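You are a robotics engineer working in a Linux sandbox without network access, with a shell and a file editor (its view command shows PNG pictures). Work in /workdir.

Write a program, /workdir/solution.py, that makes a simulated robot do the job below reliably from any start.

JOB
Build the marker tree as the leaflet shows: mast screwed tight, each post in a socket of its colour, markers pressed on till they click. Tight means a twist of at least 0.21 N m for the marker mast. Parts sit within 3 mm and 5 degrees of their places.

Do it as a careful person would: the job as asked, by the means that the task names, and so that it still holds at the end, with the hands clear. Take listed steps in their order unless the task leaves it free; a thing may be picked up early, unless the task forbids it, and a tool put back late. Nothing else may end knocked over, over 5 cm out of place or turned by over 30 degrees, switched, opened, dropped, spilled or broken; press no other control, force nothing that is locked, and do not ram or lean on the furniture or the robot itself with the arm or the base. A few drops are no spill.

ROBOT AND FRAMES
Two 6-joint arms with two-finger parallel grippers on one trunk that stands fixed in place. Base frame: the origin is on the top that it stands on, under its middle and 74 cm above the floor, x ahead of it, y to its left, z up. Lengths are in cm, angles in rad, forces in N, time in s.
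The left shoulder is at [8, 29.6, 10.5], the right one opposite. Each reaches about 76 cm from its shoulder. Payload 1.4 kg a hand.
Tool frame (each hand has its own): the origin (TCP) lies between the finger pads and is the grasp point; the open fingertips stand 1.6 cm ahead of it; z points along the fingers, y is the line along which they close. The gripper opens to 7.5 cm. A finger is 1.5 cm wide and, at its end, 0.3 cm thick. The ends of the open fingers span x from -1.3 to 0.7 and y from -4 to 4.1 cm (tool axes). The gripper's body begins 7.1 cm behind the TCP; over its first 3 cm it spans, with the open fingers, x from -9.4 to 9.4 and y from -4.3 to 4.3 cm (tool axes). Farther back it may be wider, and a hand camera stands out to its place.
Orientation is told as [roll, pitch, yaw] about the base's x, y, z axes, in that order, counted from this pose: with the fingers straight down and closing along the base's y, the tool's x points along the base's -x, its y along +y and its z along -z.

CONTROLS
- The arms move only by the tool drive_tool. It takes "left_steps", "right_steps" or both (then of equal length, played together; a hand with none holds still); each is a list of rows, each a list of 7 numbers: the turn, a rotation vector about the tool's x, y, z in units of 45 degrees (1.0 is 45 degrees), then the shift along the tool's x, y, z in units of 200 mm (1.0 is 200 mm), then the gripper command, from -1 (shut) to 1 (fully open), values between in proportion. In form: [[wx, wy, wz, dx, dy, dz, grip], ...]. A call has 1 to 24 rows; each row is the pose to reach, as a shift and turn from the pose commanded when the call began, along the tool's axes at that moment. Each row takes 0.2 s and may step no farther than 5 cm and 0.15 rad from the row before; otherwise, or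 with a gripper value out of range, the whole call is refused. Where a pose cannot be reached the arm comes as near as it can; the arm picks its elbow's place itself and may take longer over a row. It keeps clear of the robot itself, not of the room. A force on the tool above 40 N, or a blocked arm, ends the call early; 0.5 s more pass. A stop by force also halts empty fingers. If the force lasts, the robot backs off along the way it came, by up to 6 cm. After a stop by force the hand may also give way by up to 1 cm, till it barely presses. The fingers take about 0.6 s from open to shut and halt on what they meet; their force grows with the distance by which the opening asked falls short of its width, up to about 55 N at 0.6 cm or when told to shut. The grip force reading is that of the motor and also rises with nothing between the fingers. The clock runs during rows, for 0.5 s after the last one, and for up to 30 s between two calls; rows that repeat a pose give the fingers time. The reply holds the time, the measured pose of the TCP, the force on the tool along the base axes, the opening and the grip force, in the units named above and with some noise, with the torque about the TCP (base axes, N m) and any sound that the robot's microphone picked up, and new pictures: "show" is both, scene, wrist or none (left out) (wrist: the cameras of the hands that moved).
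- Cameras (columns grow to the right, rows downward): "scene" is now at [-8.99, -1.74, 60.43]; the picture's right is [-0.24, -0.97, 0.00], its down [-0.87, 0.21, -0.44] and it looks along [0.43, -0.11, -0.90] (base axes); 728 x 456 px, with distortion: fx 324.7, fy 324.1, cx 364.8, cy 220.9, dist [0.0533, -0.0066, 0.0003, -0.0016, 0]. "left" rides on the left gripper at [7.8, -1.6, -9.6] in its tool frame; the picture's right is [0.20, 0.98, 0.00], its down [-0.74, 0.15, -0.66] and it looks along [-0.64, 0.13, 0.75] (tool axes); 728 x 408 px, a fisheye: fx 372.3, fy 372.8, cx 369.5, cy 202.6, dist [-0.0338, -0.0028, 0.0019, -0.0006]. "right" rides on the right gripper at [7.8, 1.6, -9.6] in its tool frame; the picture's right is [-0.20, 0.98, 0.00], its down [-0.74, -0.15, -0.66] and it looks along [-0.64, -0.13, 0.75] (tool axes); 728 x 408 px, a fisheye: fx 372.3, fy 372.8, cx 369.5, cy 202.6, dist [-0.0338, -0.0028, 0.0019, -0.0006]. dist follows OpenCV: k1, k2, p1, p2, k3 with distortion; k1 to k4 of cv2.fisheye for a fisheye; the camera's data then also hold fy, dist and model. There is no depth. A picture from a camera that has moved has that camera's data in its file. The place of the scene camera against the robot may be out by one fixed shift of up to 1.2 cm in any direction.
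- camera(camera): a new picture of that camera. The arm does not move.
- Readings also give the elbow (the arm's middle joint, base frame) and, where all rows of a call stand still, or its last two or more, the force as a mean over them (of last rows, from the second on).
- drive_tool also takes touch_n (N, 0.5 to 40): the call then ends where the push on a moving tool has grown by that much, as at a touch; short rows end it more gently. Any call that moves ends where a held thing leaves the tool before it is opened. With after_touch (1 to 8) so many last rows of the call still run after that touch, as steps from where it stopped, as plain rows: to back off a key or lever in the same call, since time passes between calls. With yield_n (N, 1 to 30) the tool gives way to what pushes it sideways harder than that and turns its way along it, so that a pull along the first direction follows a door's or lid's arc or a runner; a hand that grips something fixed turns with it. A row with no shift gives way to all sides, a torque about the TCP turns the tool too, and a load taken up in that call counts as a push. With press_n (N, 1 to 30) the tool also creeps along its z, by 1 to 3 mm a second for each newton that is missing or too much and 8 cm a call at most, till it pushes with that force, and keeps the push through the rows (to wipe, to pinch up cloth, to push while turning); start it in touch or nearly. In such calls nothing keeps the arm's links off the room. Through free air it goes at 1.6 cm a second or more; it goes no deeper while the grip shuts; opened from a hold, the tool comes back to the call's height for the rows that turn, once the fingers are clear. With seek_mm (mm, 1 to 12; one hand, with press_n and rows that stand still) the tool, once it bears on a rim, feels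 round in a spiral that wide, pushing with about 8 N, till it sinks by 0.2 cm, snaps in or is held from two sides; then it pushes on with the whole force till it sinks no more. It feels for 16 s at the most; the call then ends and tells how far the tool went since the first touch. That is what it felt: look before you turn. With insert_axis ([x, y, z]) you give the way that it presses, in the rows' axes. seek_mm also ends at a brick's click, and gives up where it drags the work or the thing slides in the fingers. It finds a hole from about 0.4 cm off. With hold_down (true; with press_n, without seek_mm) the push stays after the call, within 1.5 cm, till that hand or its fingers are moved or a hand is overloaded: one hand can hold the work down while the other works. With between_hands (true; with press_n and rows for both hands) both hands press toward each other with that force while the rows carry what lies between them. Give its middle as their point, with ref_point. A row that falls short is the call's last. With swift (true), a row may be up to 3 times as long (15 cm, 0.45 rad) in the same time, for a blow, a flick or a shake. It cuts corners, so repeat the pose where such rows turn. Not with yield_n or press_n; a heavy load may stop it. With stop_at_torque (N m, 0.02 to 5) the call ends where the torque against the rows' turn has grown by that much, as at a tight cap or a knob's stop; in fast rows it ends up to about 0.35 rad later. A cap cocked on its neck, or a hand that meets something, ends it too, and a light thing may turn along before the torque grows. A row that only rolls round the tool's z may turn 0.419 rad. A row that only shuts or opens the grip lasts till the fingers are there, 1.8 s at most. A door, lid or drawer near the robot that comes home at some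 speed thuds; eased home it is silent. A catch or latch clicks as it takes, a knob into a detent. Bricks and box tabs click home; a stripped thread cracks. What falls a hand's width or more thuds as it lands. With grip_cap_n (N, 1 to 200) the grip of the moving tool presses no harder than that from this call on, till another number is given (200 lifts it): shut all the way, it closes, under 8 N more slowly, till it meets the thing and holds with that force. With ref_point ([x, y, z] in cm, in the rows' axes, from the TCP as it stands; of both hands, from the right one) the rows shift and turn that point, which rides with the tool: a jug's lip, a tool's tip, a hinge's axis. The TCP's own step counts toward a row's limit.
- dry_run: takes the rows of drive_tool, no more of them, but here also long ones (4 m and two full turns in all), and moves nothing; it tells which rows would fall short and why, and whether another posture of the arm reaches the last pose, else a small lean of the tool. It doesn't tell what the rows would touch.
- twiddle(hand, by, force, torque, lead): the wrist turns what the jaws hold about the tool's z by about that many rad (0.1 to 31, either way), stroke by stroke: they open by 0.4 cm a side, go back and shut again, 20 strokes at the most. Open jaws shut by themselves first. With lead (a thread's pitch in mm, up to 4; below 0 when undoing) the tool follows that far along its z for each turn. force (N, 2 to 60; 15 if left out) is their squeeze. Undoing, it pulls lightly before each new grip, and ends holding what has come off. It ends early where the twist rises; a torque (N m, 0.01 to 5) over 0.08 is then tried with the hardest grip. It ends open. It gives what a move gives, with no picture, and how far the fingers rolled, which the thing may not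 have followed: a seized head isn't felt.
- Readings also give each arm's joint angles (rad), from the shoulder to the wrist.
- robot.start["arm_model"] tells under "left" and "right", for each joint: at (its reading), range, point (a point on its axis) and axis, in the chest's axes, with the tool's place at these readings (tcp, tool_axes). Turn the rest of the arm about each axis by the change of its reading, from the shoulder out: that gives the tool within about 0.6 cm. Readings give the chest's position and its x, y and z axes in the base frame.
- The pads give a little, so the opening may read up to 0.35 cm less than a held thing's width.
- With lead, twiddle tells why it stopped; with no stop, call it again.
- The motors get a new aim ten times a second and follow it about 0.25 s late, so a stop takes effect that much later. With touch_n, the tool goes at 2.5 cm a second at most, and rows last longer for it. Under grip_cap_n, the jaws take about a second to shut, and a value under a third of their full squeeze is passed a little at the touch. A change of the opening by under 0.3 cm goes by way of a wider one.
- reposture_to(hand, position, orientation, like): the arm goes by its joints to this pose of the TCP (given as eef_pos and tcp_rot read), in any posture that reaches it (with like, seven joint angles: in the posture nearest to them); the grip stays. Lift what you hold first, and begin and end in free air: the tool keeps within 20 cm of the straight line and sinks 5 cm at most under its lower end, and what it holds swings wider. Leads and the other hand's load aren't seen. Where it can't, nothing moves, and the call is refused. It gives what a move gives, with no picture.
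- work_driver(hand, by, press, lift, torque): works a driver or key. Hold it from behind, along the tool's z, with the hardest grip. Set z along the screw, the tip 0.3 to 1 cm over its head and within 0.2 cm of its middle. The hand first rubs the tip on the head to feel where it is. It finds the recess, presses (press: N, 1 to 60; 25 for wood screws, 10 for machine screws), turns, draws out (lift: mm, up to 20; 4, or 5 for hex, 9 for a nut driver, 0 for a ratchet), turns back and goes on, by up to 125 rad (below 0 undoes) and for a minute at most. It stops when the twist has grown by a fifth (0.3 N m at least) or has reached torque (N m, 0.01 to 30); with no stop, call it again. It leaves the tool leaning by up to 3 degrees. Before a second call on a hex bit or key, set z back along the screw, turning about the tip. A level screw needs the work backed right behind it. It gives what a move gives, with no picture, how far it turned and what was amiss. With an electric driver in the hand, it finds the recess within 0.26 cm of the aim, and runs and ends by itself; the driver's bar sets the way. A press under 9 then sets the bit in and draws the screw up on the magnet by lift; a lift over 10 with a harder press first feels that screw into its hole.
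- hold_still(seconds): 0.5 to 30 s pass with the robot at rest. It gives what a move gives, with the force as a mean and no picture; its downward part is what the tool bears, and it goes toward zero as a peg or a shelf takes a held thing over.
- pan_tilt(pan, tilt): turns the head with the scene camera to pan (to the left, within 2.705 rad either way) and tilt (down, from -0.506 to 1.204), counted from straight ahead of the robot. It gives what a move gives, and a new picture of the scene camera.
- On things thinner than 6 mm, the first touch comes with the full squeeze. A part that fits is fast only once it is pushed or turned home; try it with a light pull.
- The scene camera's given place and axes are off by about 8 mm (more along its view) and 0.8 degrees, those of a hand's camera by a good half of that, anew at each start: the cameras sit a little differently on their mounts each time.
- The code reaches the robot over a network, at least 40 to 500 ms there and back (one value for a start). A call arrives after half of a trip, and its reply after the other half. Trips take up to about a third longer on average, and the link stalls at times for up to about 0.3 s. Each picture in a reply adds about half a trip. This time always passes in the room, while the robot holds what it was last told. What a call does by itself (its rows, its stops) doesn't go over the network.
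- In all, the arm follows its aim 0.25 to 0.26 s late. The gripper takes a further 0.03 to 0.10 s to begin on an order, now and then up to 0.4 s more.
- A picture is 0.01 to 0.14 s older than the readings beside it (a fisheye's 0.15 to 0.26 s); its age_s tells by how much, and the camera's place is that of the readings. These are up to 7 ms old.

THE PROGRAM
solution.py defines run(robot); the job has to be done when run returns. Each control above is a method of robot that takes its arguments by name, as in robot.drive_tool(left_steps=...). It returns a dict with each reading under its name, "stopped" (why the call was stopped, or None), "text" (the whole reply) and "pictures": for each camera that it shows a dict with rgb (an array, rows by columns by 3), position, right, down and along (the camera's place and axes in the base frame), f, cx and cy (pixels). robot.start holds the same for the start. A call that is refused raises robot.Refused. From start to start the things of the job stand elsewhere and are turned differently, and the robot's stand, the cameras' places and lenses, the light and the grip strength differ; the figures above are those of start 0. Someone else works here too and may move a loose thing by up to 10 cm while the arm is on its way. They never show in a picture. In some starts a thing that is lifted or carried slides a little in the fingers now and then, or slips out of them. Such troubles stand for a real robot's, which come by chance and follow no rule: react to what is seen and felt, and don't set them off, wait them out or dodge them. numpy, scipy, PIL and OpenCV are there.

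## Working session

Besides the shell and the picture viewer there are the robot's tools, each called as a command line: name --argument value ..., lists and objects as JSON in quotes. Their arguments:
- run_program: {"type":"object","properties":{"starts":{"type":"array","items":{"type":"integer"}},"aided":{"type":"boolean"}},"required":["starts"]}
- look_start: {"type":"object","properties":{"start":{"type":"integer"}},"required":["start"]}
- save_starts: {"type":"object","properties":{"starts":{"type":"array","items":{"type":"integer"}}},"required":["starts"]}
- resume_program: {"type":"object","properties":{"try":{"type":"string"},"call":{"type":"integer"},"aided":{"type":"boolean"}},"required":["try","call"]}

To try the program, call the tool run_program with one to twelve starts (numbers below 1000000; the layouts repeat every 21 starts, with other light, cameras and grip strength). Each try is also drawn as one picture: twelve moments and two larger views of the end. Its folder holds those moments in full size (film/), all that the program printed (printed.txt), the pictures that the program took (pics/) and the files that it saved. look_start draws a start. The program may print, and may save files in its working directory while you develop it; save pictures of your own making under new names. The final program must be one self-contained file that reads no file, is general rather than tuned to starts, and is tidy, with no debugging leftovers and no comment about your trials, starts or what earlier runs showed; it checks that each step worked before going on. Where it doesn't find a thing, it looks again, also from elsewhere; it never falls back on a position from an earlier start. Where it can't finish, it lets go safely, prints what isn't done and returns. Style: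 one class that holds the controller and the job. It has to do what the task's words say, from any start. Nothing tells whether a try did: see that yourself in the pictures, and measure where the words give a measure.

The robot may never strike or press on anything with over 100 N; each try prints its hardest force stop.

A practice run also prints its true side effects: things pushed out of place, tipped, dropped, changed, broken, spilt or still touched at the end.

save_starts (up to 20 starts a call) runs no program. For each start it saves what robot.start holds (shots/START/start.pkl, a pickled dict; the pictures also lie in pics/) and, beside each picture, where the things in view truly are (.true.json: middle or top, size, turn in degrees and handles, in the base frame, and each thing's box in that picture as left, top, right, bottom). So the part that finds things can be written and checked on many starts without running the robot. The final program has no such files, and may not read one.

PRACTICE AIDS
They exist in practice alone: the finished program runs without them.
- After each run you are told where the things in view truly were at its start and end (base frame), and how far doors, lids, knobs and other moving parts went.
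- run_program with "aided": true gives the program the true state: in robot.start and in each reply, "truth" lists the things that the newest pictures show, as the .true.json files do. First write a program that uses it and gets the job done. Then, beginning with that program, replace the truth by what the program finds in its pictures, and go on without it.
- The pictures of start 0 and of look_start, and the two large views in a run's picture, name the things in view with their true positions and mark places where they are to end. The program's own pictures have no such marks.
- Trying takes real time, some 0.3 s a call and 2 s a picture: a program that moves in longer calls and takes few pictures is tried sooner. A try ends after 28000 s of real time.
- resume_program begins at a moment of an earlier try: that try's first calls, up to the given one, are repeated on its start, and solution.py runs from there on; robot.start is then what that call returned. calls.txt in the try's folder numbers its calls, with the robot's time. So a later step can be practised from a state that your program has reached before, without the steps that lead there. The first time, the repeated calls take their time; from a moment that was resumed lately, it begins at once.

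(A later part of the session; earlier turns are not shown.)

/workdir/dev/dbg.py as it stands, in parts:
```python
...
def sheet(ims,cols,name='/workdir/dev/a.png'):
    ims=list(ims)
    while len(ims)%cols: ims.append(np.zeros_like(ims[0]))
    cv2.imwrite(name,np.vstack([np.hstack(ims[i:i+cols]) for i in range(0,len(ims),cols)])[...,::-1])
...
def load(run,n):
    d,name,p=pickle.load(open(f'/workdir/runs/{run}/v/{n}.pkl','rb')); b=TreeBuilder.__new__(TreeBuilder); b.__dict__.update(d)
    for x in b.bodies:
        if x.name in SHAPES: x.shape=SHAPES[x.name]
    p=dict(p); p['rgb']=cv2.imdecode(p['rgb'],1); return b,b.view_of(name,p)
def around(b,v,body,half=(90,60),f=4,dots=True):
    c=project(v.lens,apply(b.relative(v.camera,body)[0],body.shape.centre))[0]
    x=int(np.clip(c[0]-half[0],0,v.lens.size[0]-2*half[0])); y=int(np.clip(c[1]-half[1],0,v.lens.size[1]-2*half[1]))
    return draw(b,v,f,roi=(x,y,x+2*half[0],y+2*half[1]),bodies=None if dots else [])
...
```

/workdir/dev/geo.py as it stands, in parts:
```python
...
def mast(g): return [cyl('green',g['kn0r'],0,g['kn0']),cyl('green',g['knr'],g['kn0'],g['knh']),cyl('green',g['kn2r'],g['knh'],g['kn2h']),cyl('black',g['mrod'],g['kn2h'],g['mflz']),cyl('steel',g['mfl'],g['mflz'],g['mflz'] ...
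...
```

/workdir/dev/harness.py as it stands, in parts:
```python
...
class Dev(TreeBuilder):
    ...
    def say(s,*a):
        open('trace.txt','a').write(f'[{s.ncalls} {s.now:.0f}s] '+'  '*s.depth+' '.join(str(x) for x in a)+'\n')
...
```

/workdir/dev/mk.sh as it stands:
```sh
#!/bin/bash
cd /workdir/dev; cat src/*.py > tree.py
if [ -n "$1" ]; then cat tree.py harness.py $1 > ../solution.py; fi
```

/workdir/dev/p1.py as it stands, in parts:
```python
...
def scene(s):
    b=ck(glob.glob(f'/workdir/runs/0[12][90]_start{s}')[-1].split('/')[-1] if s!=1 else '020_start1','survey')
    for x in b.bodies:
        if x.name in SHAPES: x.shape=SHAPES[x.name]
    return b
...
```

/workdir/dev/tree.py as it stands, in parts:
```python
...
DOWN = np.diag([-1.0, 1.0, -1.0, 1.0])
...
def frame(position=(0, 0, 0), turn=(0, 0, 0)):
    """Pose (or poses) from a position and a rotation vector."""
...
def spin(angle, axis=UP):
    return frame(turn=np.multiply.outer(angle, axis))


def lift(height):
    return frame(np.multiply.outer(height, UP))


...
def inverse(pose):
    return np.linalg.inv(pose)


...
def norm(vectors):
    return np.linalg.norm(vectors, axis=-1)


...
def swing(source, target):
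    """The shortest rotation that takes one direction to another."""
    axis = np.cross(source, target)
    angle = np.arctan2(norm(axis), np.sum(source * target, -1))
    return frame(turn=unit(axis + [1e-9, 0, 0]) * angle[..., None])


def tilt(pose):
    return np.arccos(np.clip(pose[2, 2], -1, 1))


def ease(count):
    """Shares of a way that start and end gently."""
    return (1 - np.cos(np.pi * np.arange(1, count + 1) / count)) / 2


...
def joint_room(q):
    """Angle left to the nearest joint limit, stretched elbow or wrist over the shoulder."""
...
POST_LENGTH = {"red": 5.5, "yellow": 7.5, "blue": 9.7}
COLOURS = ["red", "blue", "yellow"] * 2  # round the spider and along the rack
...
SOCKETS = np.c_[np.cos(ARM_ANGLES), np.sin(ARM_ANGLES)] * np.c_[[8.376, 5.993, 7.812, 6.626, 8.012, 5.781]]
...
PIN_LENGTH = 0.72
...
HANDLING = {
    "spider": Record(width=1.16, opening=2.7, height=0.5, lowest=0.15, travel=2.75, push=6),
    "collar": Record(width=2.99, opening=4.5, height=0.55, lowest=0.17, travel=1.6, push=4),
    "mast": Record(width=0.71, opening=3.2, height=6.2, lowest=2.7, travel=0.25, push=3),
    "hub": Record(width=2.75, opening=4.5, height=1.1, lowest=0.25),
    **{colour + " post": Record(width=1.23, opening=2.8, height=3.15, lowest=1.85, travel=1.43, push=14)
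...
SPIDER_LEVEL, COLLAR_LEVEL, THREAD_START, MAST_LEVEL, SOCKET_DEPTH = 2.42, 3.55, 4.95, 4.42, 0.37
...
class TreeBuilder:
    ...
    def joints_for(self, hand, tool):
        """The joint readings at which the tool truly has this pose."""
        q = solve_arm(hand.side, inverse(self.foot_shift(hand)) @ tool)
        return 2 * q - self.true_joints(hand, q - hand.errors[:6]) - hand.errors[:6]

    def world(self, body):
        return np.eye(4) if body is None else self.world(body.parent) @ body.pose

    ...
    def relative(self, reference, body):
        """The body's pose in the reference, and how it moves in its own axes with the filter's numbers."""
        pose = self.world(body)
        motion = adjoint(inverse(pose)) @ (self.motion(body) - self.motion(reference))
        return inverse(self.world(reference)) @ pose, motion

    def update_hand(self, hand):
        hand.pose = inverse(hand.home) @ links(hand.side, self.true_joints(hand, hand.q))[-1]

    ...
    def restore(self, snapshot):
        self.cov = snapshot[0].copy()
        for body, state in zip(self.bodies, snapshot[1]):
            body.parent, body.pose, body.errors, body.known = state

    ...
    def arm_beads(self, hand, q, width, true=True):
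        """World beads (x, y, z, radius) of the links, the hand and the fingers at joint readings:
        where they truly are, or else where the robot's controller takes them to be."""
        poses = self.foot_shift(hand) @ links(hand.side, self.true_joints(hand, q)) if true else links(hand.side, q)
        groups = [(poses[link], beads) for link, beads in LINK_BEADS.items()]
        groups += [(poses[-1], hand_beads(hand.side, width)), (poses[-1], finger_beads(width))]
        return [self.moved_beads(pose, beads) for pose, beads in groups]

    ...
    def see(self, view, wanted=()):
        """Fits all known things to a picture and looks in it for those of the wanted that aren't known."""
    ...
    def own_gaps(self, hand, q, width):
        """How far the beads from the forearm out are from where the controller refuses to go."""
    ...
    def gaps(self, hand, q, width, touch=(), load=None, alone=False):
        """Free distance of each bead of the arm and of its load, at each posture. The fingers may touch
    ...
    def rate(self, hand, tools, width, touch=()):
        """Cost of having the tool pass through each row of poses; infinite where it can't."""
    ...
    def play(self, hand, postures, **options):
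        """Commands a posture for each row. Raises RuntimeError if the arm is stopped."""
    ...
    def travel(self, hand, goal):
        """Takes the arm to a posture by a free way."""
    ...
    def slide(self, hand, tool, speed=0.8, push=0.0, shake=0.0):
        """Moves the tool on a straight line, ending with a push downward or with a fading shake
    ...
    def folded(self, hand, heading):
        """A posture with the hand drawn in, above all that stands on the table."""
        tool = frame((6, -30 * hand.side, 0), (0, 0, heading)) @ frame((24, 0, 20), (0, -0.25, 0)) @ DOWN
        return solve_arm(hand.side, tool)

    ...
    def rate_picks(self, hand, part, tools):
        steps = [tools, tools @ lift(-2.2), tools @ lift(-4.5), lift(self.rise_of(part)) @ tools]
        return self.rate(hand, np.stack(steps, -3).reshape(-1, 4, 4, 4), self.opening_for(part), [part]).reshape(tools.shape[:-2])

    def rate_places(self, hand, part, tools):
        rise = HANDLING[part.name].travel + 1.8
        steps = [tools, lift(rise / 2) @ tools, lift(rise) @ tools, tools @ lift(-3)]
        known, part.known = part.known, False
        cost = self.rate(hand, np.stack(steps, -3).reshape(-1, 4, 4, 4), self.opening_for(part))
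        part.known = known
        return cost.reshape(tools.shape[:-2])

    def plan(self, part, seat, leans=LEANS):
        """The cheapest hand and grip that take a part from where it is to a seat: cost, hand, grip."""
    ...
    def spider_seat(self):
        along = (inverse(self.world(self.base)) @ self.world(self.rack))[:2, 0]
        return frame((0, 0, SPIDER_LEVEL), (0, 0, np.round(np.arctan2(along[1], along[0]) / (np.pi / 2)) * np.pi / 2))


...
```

View /workdir/dev/a.png

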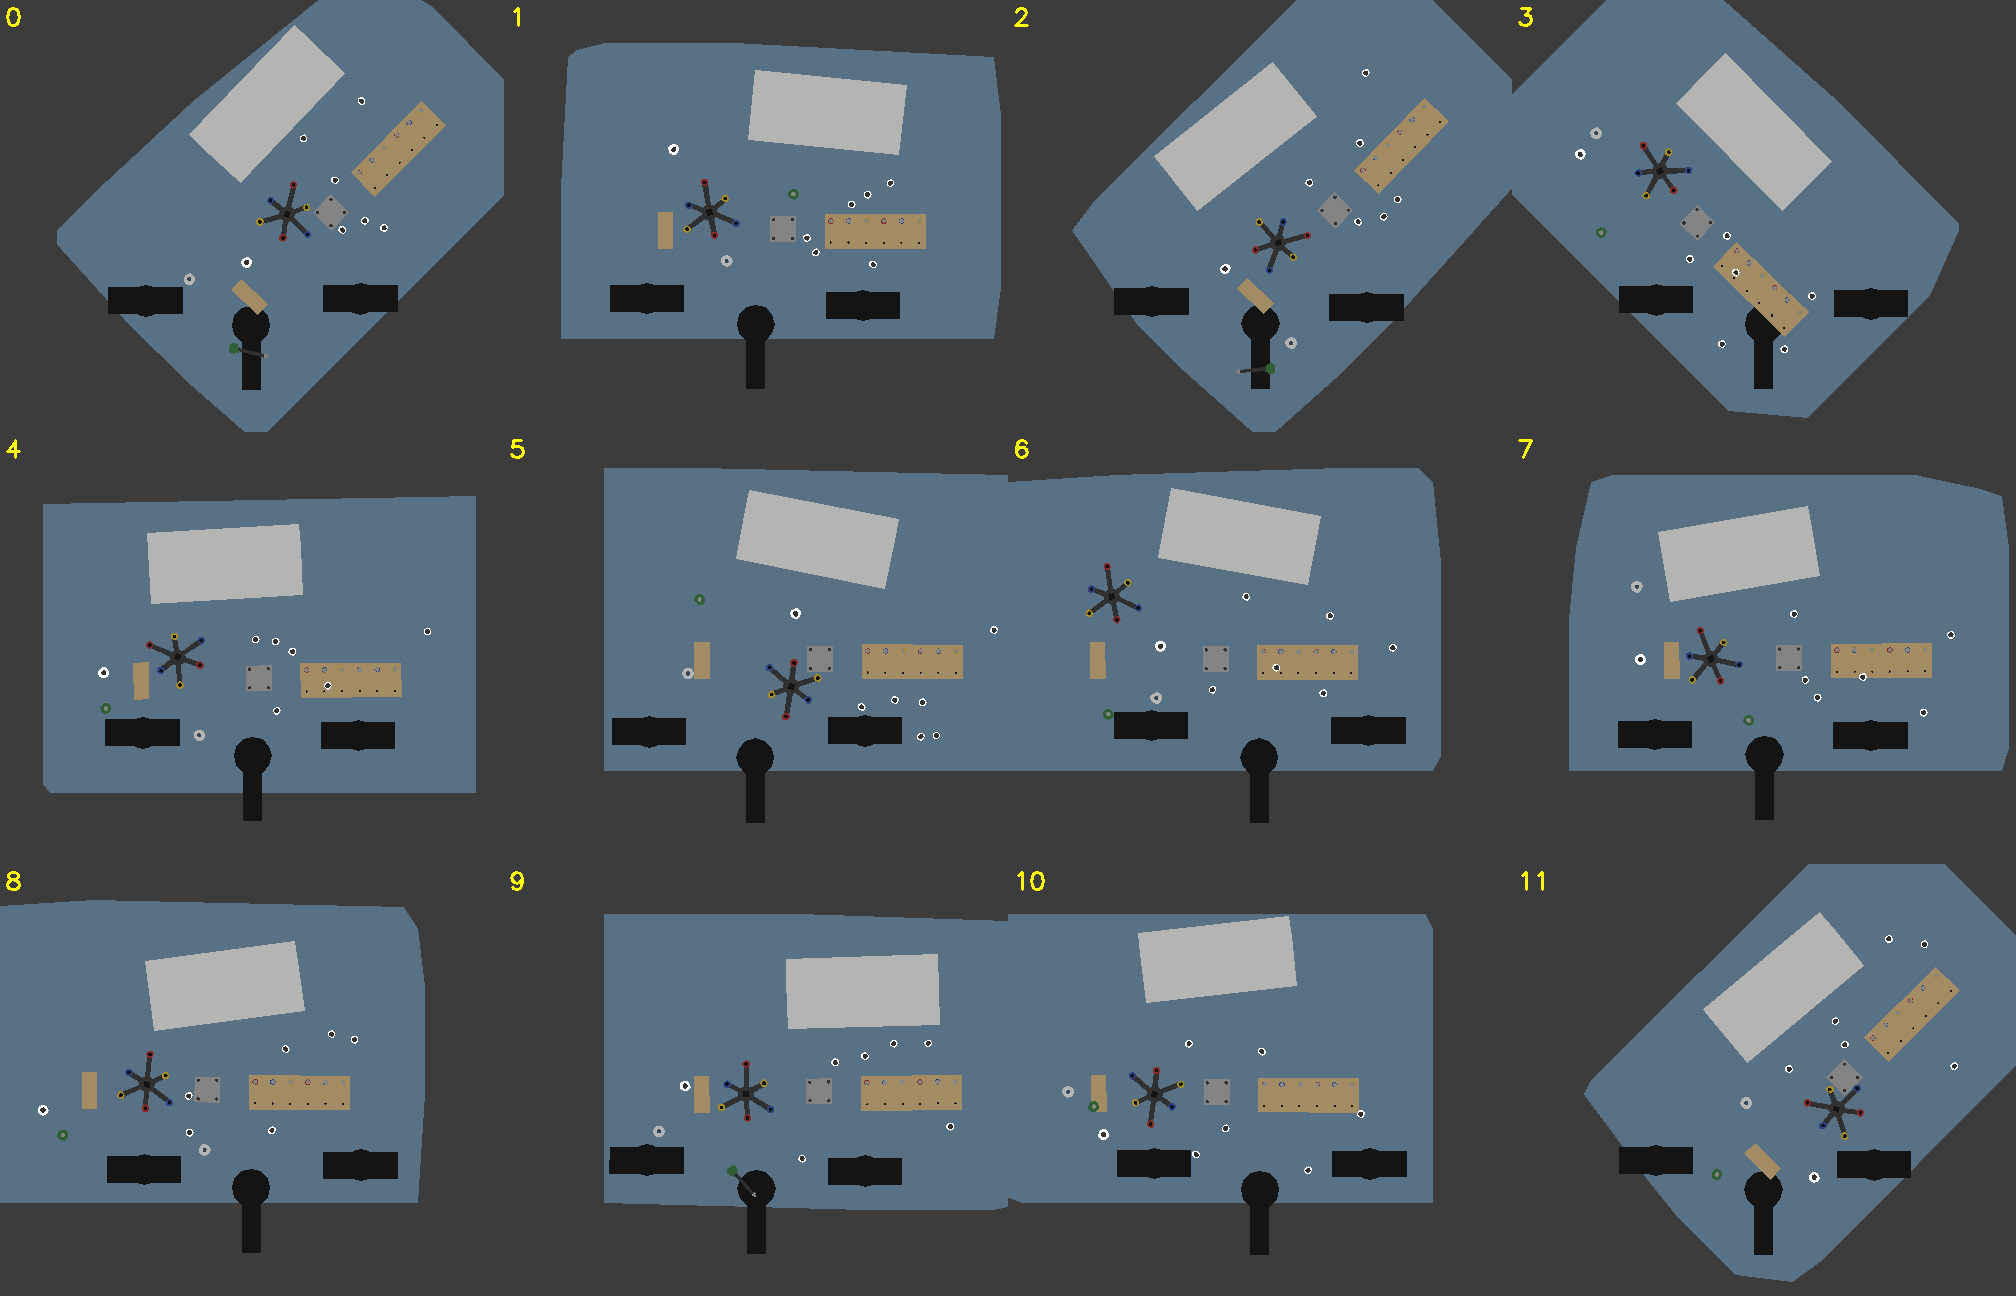

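View /workdir/dev/b.png

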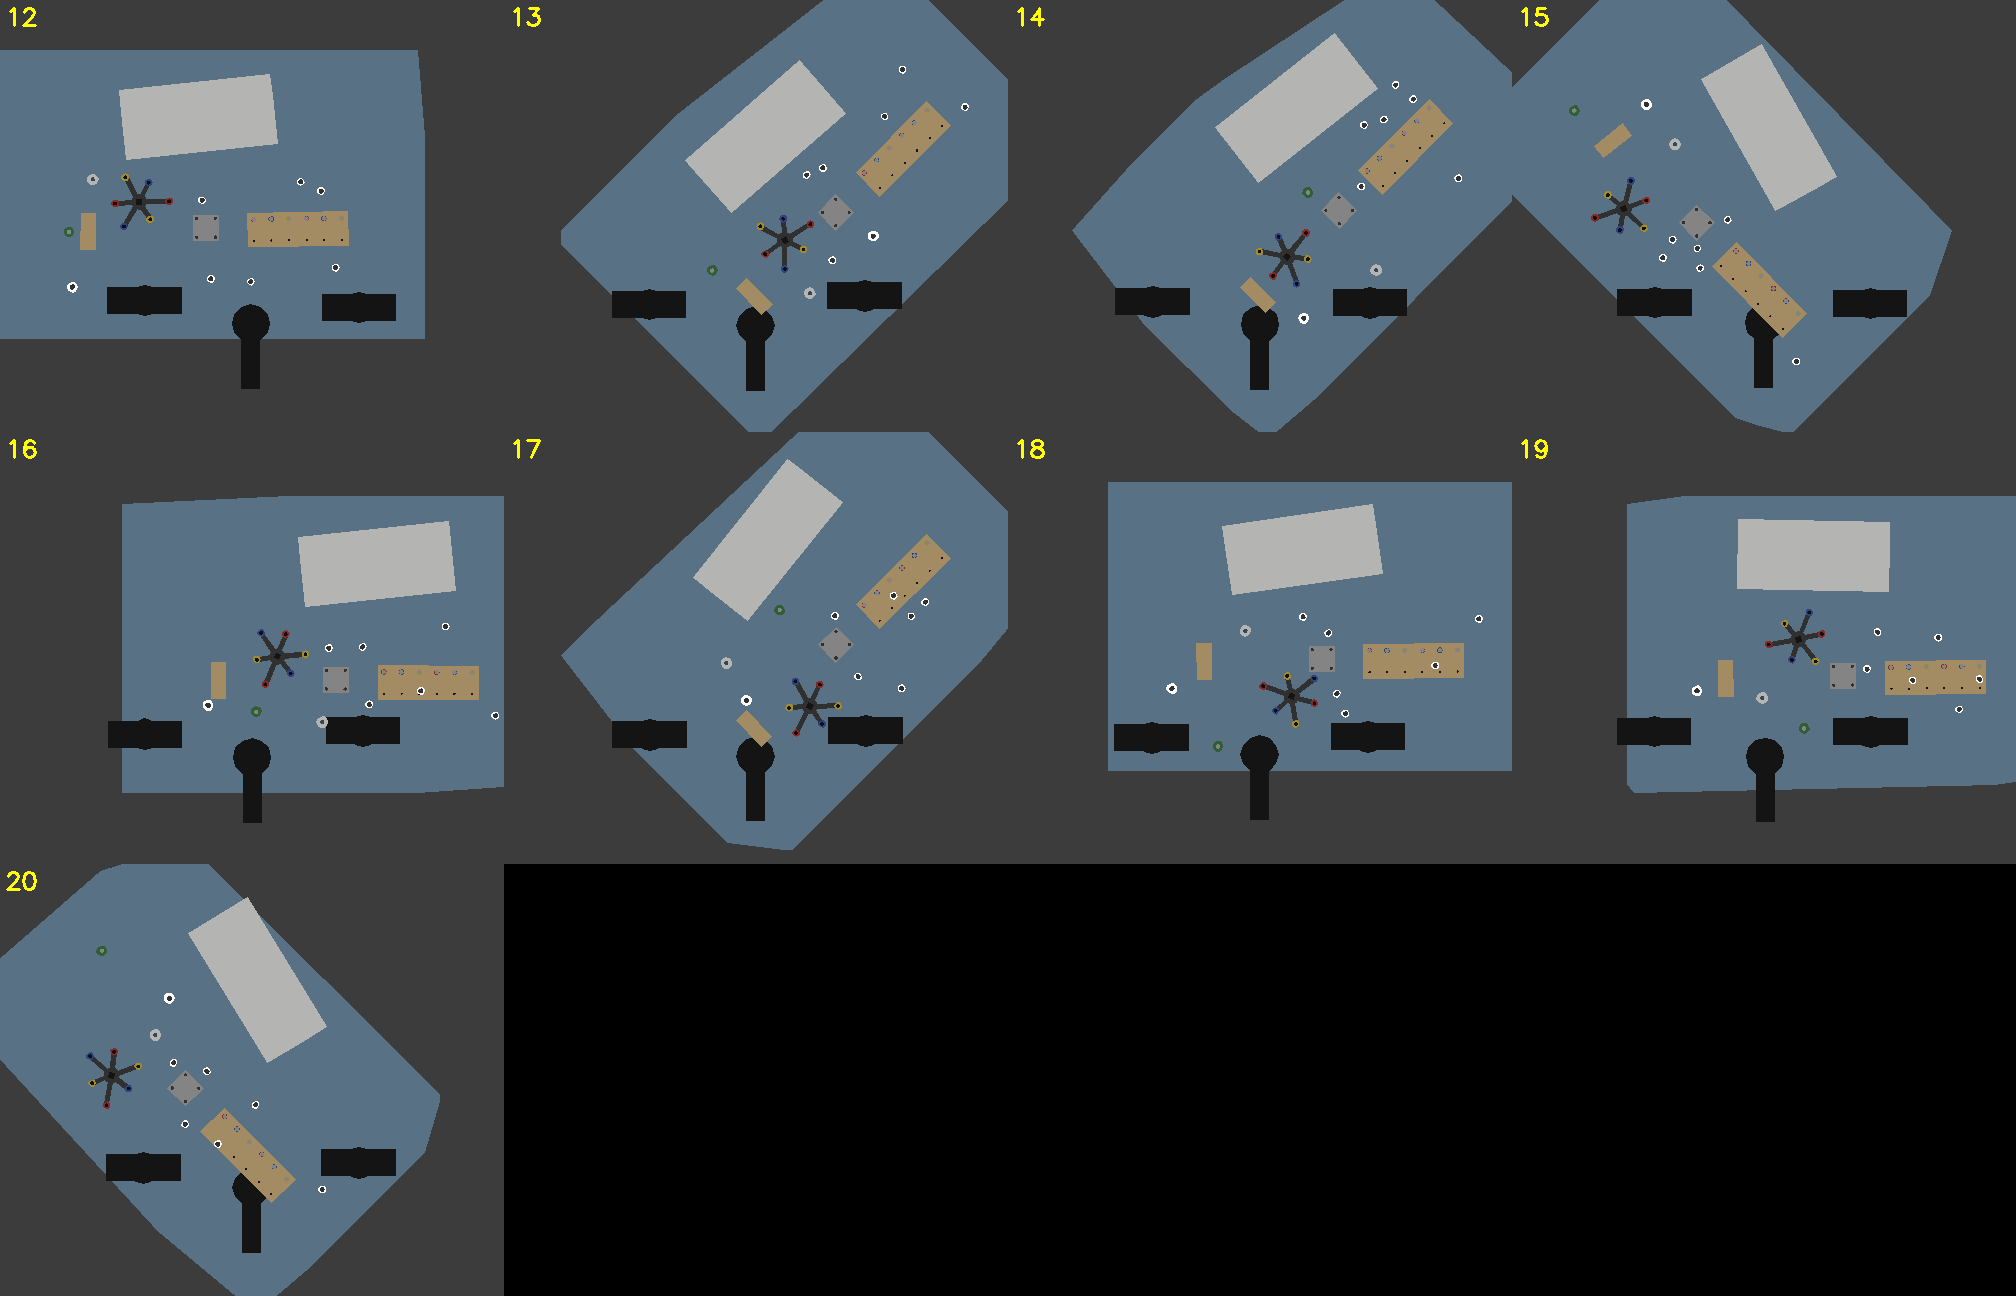

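```bash
cd /workdir/dev; cat > p2.py <<'EOF'
from p1 import *
def fix(b):
    if tilt(b.world(b.mast))>.5:
        c=[k[1] for k in b.truths if 'mast' in k[0]][0]; b.mast.pose=frame((c[0],c[1],0))
    b.block.pose=b.world(b.base)@swing(np.array([1.,0,0]),(inverse(b.world(b.base))@b.world(b.rack))[:3,0])@frame((-32.6,-.5,0),(0,0,np.pi/2)); b.floor=0
    for h in b.hands: h.q=h.command=b.folded(h,-h.side*1.0); b.update_hand(h)
    return b
def diag(b,part,seat,leans):
    grips,leans=b.grips(part,HANDLING[part.name],leans); s=''
    for h in b.hands:
        p=np.isfinite(b.rate_picks(h,part,b.world(part)@grips)).any(1); q=np.isfinite(b.rate_places(h,part,seat@grips)).any(1)
        f=lambda m: '-' if not m.any() else f'{np.degrees(leans[m].min()):.0f}..{np.degrees(leans[m].max()):.0f}'
        s+=f' {h.name[0]}:{f(p)}>{f(q)}'
    return s
if __name__=='__main__':
  W=np.radians([-60,-48,-36,-25,-12,0,12,22,30,37,44,55,66])
  for s in map(int,sys.argv[1:]):
    b=fix(scene(s)); out=[]
    def do(part,parent,seat,leans=W):
        S=b.world(parent)@seat; c,h,g=b.plan(part,S,leans)
        if h is None: out.append(f'\n    {part.name}{part.number} {b.world(part)[:2,3].round()}'+diag(b,part,S,leans))
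        elif c>6: out.append(f'({part.name[:2]}{part.number} {c:.0f})')
        part.parent,part.pose=parent,seat
    do(b.spider,b.base,b.spider_seat()); do(b.collar,b.base,lift(COLLAR_LEVEL)); do(b.mast,b.base,lift(MAST_LEVEL))
    for i in (0,3,2,5,1,4): do(b.posts[i],b.spider,frame((*SOCKETS[i],SOCKET_DEPTH)))
    ms=sorted(b.markers,key=lambda m:norm(b.world(m)[:2,3]-b.world(b.base)[:2,3]))
    for i,m in zip((0,3,2,5,1,4),ms): do(m,b.posts[i],lift(POST_LENGTH[COLOURS[i]]-PIN_LENGTH))
    do(b.large,b.mast,lift(10.7-PIN_LENGTH))
    print(s,*out,flush=True)
EOF
export OMP_NUM_THREADS=1; time (python p2.py 0 1 2 3 4 5 6 7 8 9 10 > o1.txt & python p2.py 11 12 13 14 15 16 17 18 19 20 > o2.txt; wait); cat o1.txt o2.txt
```

```text
0 
    small marker28 [ 26. -25.] l:->- r:->-60..66
1 
    small marker25 [ 24. -14.] l:->-36..66 r:->-60..66
2
3
4
5 
    small marker27 [ 14. -29.] l:->44..66 r:->-60..66
6
7
8 
    small marker30 [26. 18.] l:->-60..66 r:->-60..66
9
10
11
12
13
14
15 
    small marker28 [23. 25.] l:->-60..66 r:->55..66
16 
    collar16 [  9. -20.] l:->-36..55 r:->-48..44
17
18 
    small marker25 [ 34. -19.] l:->44..66 r:->-60..66 
    small marker27 [ 12. -24.] l:->30..66 r:->-60..55
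19 
    small marker27 [ 24. -29.] l:->- r:->-60..44
20 
    small marker28 [35. 22.] l:->-60..66 r:->55..66 
    small marker26 [ -0. -19.] l:->-60..66 r:-36..30>44..66
real	0m56.104s
user	1m37.450s
sys	0m5.538s
```

```bash
cd /workdir/dev; cat > p3.py <<'EOF'
from p2 import *
rng=np.random.default_rng(0)
for s,n,side in ((5,27,1),(16,16,0),(16,16,1),(18,27,1),(20,26,1),(6,17,0),(2,17,0),(0,17,0)):
    b=fix(scene(s)); part=b.bodies[n]; how=HANDLING[part.name]; W=b.world(part)
    for h in b.hands:
        N=6000; lean=np.radians(rng.uniform(-35,60,N)); roll=np.radians(rng.uniform(-35,35,N))*side; yaw=rng.uniform(0,2*np.pi,N)
        ways=b.grips(part,how,lean)[0][:,0]
        T=W@spin(yaw)@lift(how.height)@frame(turn=np.c_[roll,0*roll,0*roll])@lift(-how.height)@ways
        q=b.joints_for(h,T); ok=joint_room(q)>.03
        if not ok.any(): print(s,n,h.name,'no reach'); continue
        g=b.gaps(h,q[ok],how.opening,[part],alone=True); own=b.own_gaps(h,q[ok],how.opening).min(1); m=g.min(1); o=np.argsort(-m)[:3]
        print(s,part.name,h.name,ok.sum(),(m>.15).sum(),[f'gap {m[i]:.2f} own {own[i]:.2f} bead {g[i].argmin()} lean {np.degrees(lean[ok][i]):.0f} roll {np.degrees(roll[ok][i]):.0f} room {joint_room(q[ok][i]):.2f}' for i in o[:2]])
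print([len(x[0]) for x in b.arm_beads(h,q[:1],3)[1:]])
EOF
OMP_NUM_THREADS=1 python p3.py
```

```text
5 small marker left 906 0 ['gap -1.02 own 0.85 bead 114 lean 46 roll -33 room 0.48', 'gap -1.04 own 1.26 bead 46 lean 54 roll -33 room 0.14']
5 small marker right 2640 1 ['gap 0.24 own 0.24 bead 46 lean -26 roll -9 room 0.39', 'gap 0.09 own 0.09 bead 46 lean -22 roll -10 room 0.40']
16 collar left 2384 19 ['gap 0.37 own 0.40 bead 50 lean 43 roll 0 room 0.59', 'gap 0.36 own 0.36 bead 87 lean 44 roll -0 room 0.60']
16 collar right 3157 6 ['gap 0.25 own 0.25 bead 50 lean -32 roll 0 room 0.38', 'gap 0.21 own 0.21 bead 86 lean -26 roll -0 room 0.42']
16 collar left 1978 5 ['gap 0.26 own 0.32 bead 86 lean 41 roll 3 room 0.61', 'gap 0.26 own 0.53 bead 48 lean 45 roll -3 room 0.56']
16 collar right 3144 4 ['gap 0.23 own 0.26 bead 85 lean -22 roll 6 room 0.46', 'gap 0.21 own 0.21 bead 89 lean -31 roll 4 room 0.38']
18 small marker left 1478 0 ['gap 0.14 own 0.63 bead 47 lean -31 roll -14 room 0.17', 'gap 0.05 own 0.93 bead 47 lean -17 roll -17 room 0.06']
18 small marker right 2752 5 ['gap 0.23 own 0.31 bead 75 lean -26 roll -10 room 0.33', 'gap 0.22 own 0.32 bead 47 lean -24 roll -11 room 0.35']
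20 small marker left 2030 1 ['gap 0.16 own 0.45 bead 86 lean 8 roll 13 room 0.22', 'gap 0.14 own 0.54 bead 48 lean 25 roll -14 room 0.52']
20 small marker right 2889 246 ['gap 0.55 own 1.34 bead 86 lean 3 roll 0 room 0.34', 'gap 0.54 own 1.55 bead 47 lean -34 roll -0 room 0.35']
6 mast left 3398 2370 ['gap 2.04 own 2.04 bead 48 lean -24 roll 0 room 0.29', 'gap 2.02 own 2.02 bead 48 lean -23 roll 0 room 0.30']
6 17 right no reach
2 mast left 3388 282 ['gap 2.54 own 2.92 bead 46 lean 55 roll 0 room 0.38', 'gap 2.53 own 3.05 bead 46 lean 55 roll -0 room 0.38']
2 mast right 3436 120 ['gap 1.51 own 1.51 bead 34 lean 57 roll 0 room 0.13', 'gap 1.41 own 1.54 bead 46 lean 60 roll 0 room 0.28']
0 mast left 3656 313 ['gap 1.72 own 2.58 bead 44 lean -35 roll 0 room 0.16', 'gap 1.70 own 1.70 bead 52 lean 58 roll -0 room 0.39']
0 mast right 3324 43 ['gap 0.69 own 1.37 bead 45 lean -21 roll -0 room 0.13', 'gap 0.59 own 1.12 bead 117 lean -34 roll -0 room 0.03']
[6, 8, 4, 29, 76]
```

```bash
cd /workdir/dev; cat > x10.py <<'EOF'
def run(robot):
    d=restore(robot,'/workdir/runs/018_start1/ck_marker0.pkl'); h=d.hands[1]; rng=np.random.default_rng(1)
    try:
        d.slide(h,lift(3)@d.world(h))
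        n=0
        while n<8:
            a=rng.uniform(-1.7,-.9); r=rng.uniform(22,50)
            T=frame((6+r*np.cos(a),-30+r*np.sin(a),rng.uniform(4,12)),(0,0,a+rng.uniform(-1.6,1.6)))@frame(turn=(0,-rng.uniform(-.2,.6),0))@DOWN
            if not np.isfinite(d.rate(h,np.array([[T,lift(3)@T,lift(-1)@T]]),3.4)[0]): continue
            n+=1; d.travel(h,d.joints_for(h,lift(3)@T)); out=[]
            for z in (2,1.3,.9,.65,.45,.3,.15,0,0,0):
                G=lift(z)@T; q=d.joints_for(h,G)+h.command-h.q
                d.play(h,h.command+ease(3)[:,None]*(q-h.command)); e=(d.world(h)[:3,3]-G[:3,3])*100
                out.append(f'{e[0]:3.0f},{e[1]:3.0f},{e[2]:3.0f}')
            print(f'{r:.0f}',' |'.join(out))
    except Exception: d.say(_tb.format_exc()); print(_tb.format_exc())
EOF
./mk.sh x10.py
```

```text
(no output)
```

resume_program --try "018_start1" --call 329

```text
start 1: the program ran to its end; ended at 1057 s after 94 calls; force stops 0; side effects: none; picture: runs/021_start1/film.png
truly, at the start (base frame, cm): marker spider middle [32.4, 13.1, 1.0], turned 9.0 degrees; clamp collar middle [17.9, 8.2, 0.5], turned -151.0 degrees; red post middle [29.0, -20.7, 3.5], turned -90.0 degrees; blue post middle [29.0, -40.3, 5.6], turned -90.0 degrees; yellow post middle [29.0, -30.5, 4.5], turned -90.0 degrees; red post middle [29.0, -35.4, 3.5], turned -90.0 degrees; blue post middle [29.0, -25.6, 5.6], turned -90.0 degrees; yellow post middle [29.0, -45.2, 4.5], turned -90.0 degrees; marker mast middle [36.5, -10.3, 5.4], turned 9.0 degrees; small marker middle [20.3, -16.5, 1.0], turned 153.0 degrees; small marker middle [36.3, -30.9, 1.0], turned -54.0 degrees; small marker middle [33.6, -26.5, 1.0], turned -51.0 degrees; small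 marker middle [39.5, -37.3, 1.0], turned 15.0 degrees; small marker middle [24.3, -14.1, 1.0], turned 96.0 degrees; small marker middle [16.9, -32.5, 1.0], turned -55.0 degrees; large marker middle [48.9, 22.8, 1.5], turned 44.0 degrees
truly, at the end (base frame, cm): marker spider middle [26.8, -8.4, 3.3], turned -90.0 degrees; clamp collar middle [26.7, -7.5, 4.0], turned -83.0 degrees; red post middle [26.8, -15.9, 5.7], turned -120.0 degrees; blue post middle [29.0, -40.3, 5.6], turned -90.0 degrees; yellow post middle [33.7, -3.9, 6.7], turned 29.0 degrees; red post middle [29.0, -35.4, 3.5], turned -90.0 degrees; blue post middle [29.0, -25.6, 5.6], turned -90.0 degrees; yellow post middle [29.0, -45.2, 4.5], turned -90.0 degrees; marker mast middle [26.8, -7.5, 9.8], turned 26.0 degrees; small marker middle [26.8, -15.9, 8.7], turned 102.0 degrees; small marker middle [36.3, -30.9, 1.0], turned -54.0 degrees; small marker middle [33.6, -26.5, 1.0], turned -51.0 degrees; small marker middle [39.5, -37.3, 1.0], turned 15.0 degrees; small marker middle [24.3, -14.1, 1.0], turned 96.0 degrees; small marker middle [16.9, -32.5, 1.0], turned -55.0 degrees; large marker middle [48.9, 22.8, 1.5], turned 44.0 degrees
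37  -7,-14, 14 | -5, -8,  4 | -7, -3, -2 | -7,  3,-23 |  2, -1,-11 | -1,  2, -0 |  3,  1, 26 | 18,-18, 26 | -5, 20,-35 | -1,  5, -9
26  -9, 30, -9 | -6,-13, 21 | -6, -3, -2 | -5, -6, 10 |  2, -0, -3 | 11,  1,  6 |  8, -3,-16 |  4,  7, -7 |-10,  4, -7 |-11,  3, -7
30  -2,  9, 16 |  0,  8, -8 |  9, -5,  9 |  7, -1, -5 |  8, -3,  7 |  3,  3,  6 |  2,  1,-11 |-10,  5, -9 | -5, -2, -6 | -3,  3, -4
37   5,  2, 15 | 13, -8, 19 |  0,  7, -6 | -7,-10,  3 | -9, -6,  6 | -7, -5, -1 | -3, -1,-15 | -1, 11,-28 | -5,  9,-16 |  7, -3,  4
25  -9, 15, 13 | -1, -3, 13 | -2, 10,-19 |  9,  6,  3 |  6,  4,  8 |  2,-12, -9 | -5,  7,-10 | -7,  2,  2 |  1, -4, -3 |  5, -3,  0
23   3, -3, 26 | -1, 12, -8 |  1,  7, 15 |  5,  1,-14 |  7, -6,  1 | -5,  0, -1 |-10,  4, -8 |  3, -1,  3 | -4,  4,-10 | -5,  1, -7
46   3,  1, 24 |  3,  0,-25 |  1,  5, -9 | -0,  2,-22 | -5, -1, -0 | -5,-14, 10 | -6,-12,  7 | -9,  1,  2 | -5,  4,  5 | -3,  2,-10
36 -22,  2,  3 |-18, -3, 13 |-12,-13, 20 |  0, 13,-19 |  3,  3,-15 |  3,  3, -0 |  5, -0,  5 |  6, -3,  9 |  6, -3, -1 |  3, -3, -8
```

```bash
cd /workdir/dev; cat > p4.py <<'EOF'
from dbg import *
ims=[]
for run,pos in (('019_start8',(25.1,17.7)),('019_start9',(16.5,-54.3)),('020_start17',(44.9,-37.6)),('020_start17',(39.3,-42.6)),('019_start8',(14.8,17.4))):
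    L=[]
    for n in range(4,15):
        b,v=load(run,n); b.see(v)
        ms=[m for m in b.markers if m.known and norm(b.world(m)[:2,3]-pos)<2]
        if ms and ms[0].number in v.scores:
            r=norm(b.relative(v.camera,ms[0])[0][:3,3]); h=int(900/r)
            im=cv2.resize(around(b,v,ms[0],(h,h),4,False),(190,190),interpolation=cv2.INTER_AREA); cv2.putText(im,f'{n} r{r:.0f} {v.scores[ms[0].number]:.2f}',(2,14),0,.5,(255,255,0),1); L.append((r,im))
    L=[x[1] for x in sorted(L,key=lambda x:x[0])][:7]; ims+=L+[np.zeros((190,190,3),np.uint8)]*(7-len(L))
sheet(ims,7)
EOF
rm -f a.png; OMP_NUM_THREADS=1 python p4.py
```

```text
(no output)
```

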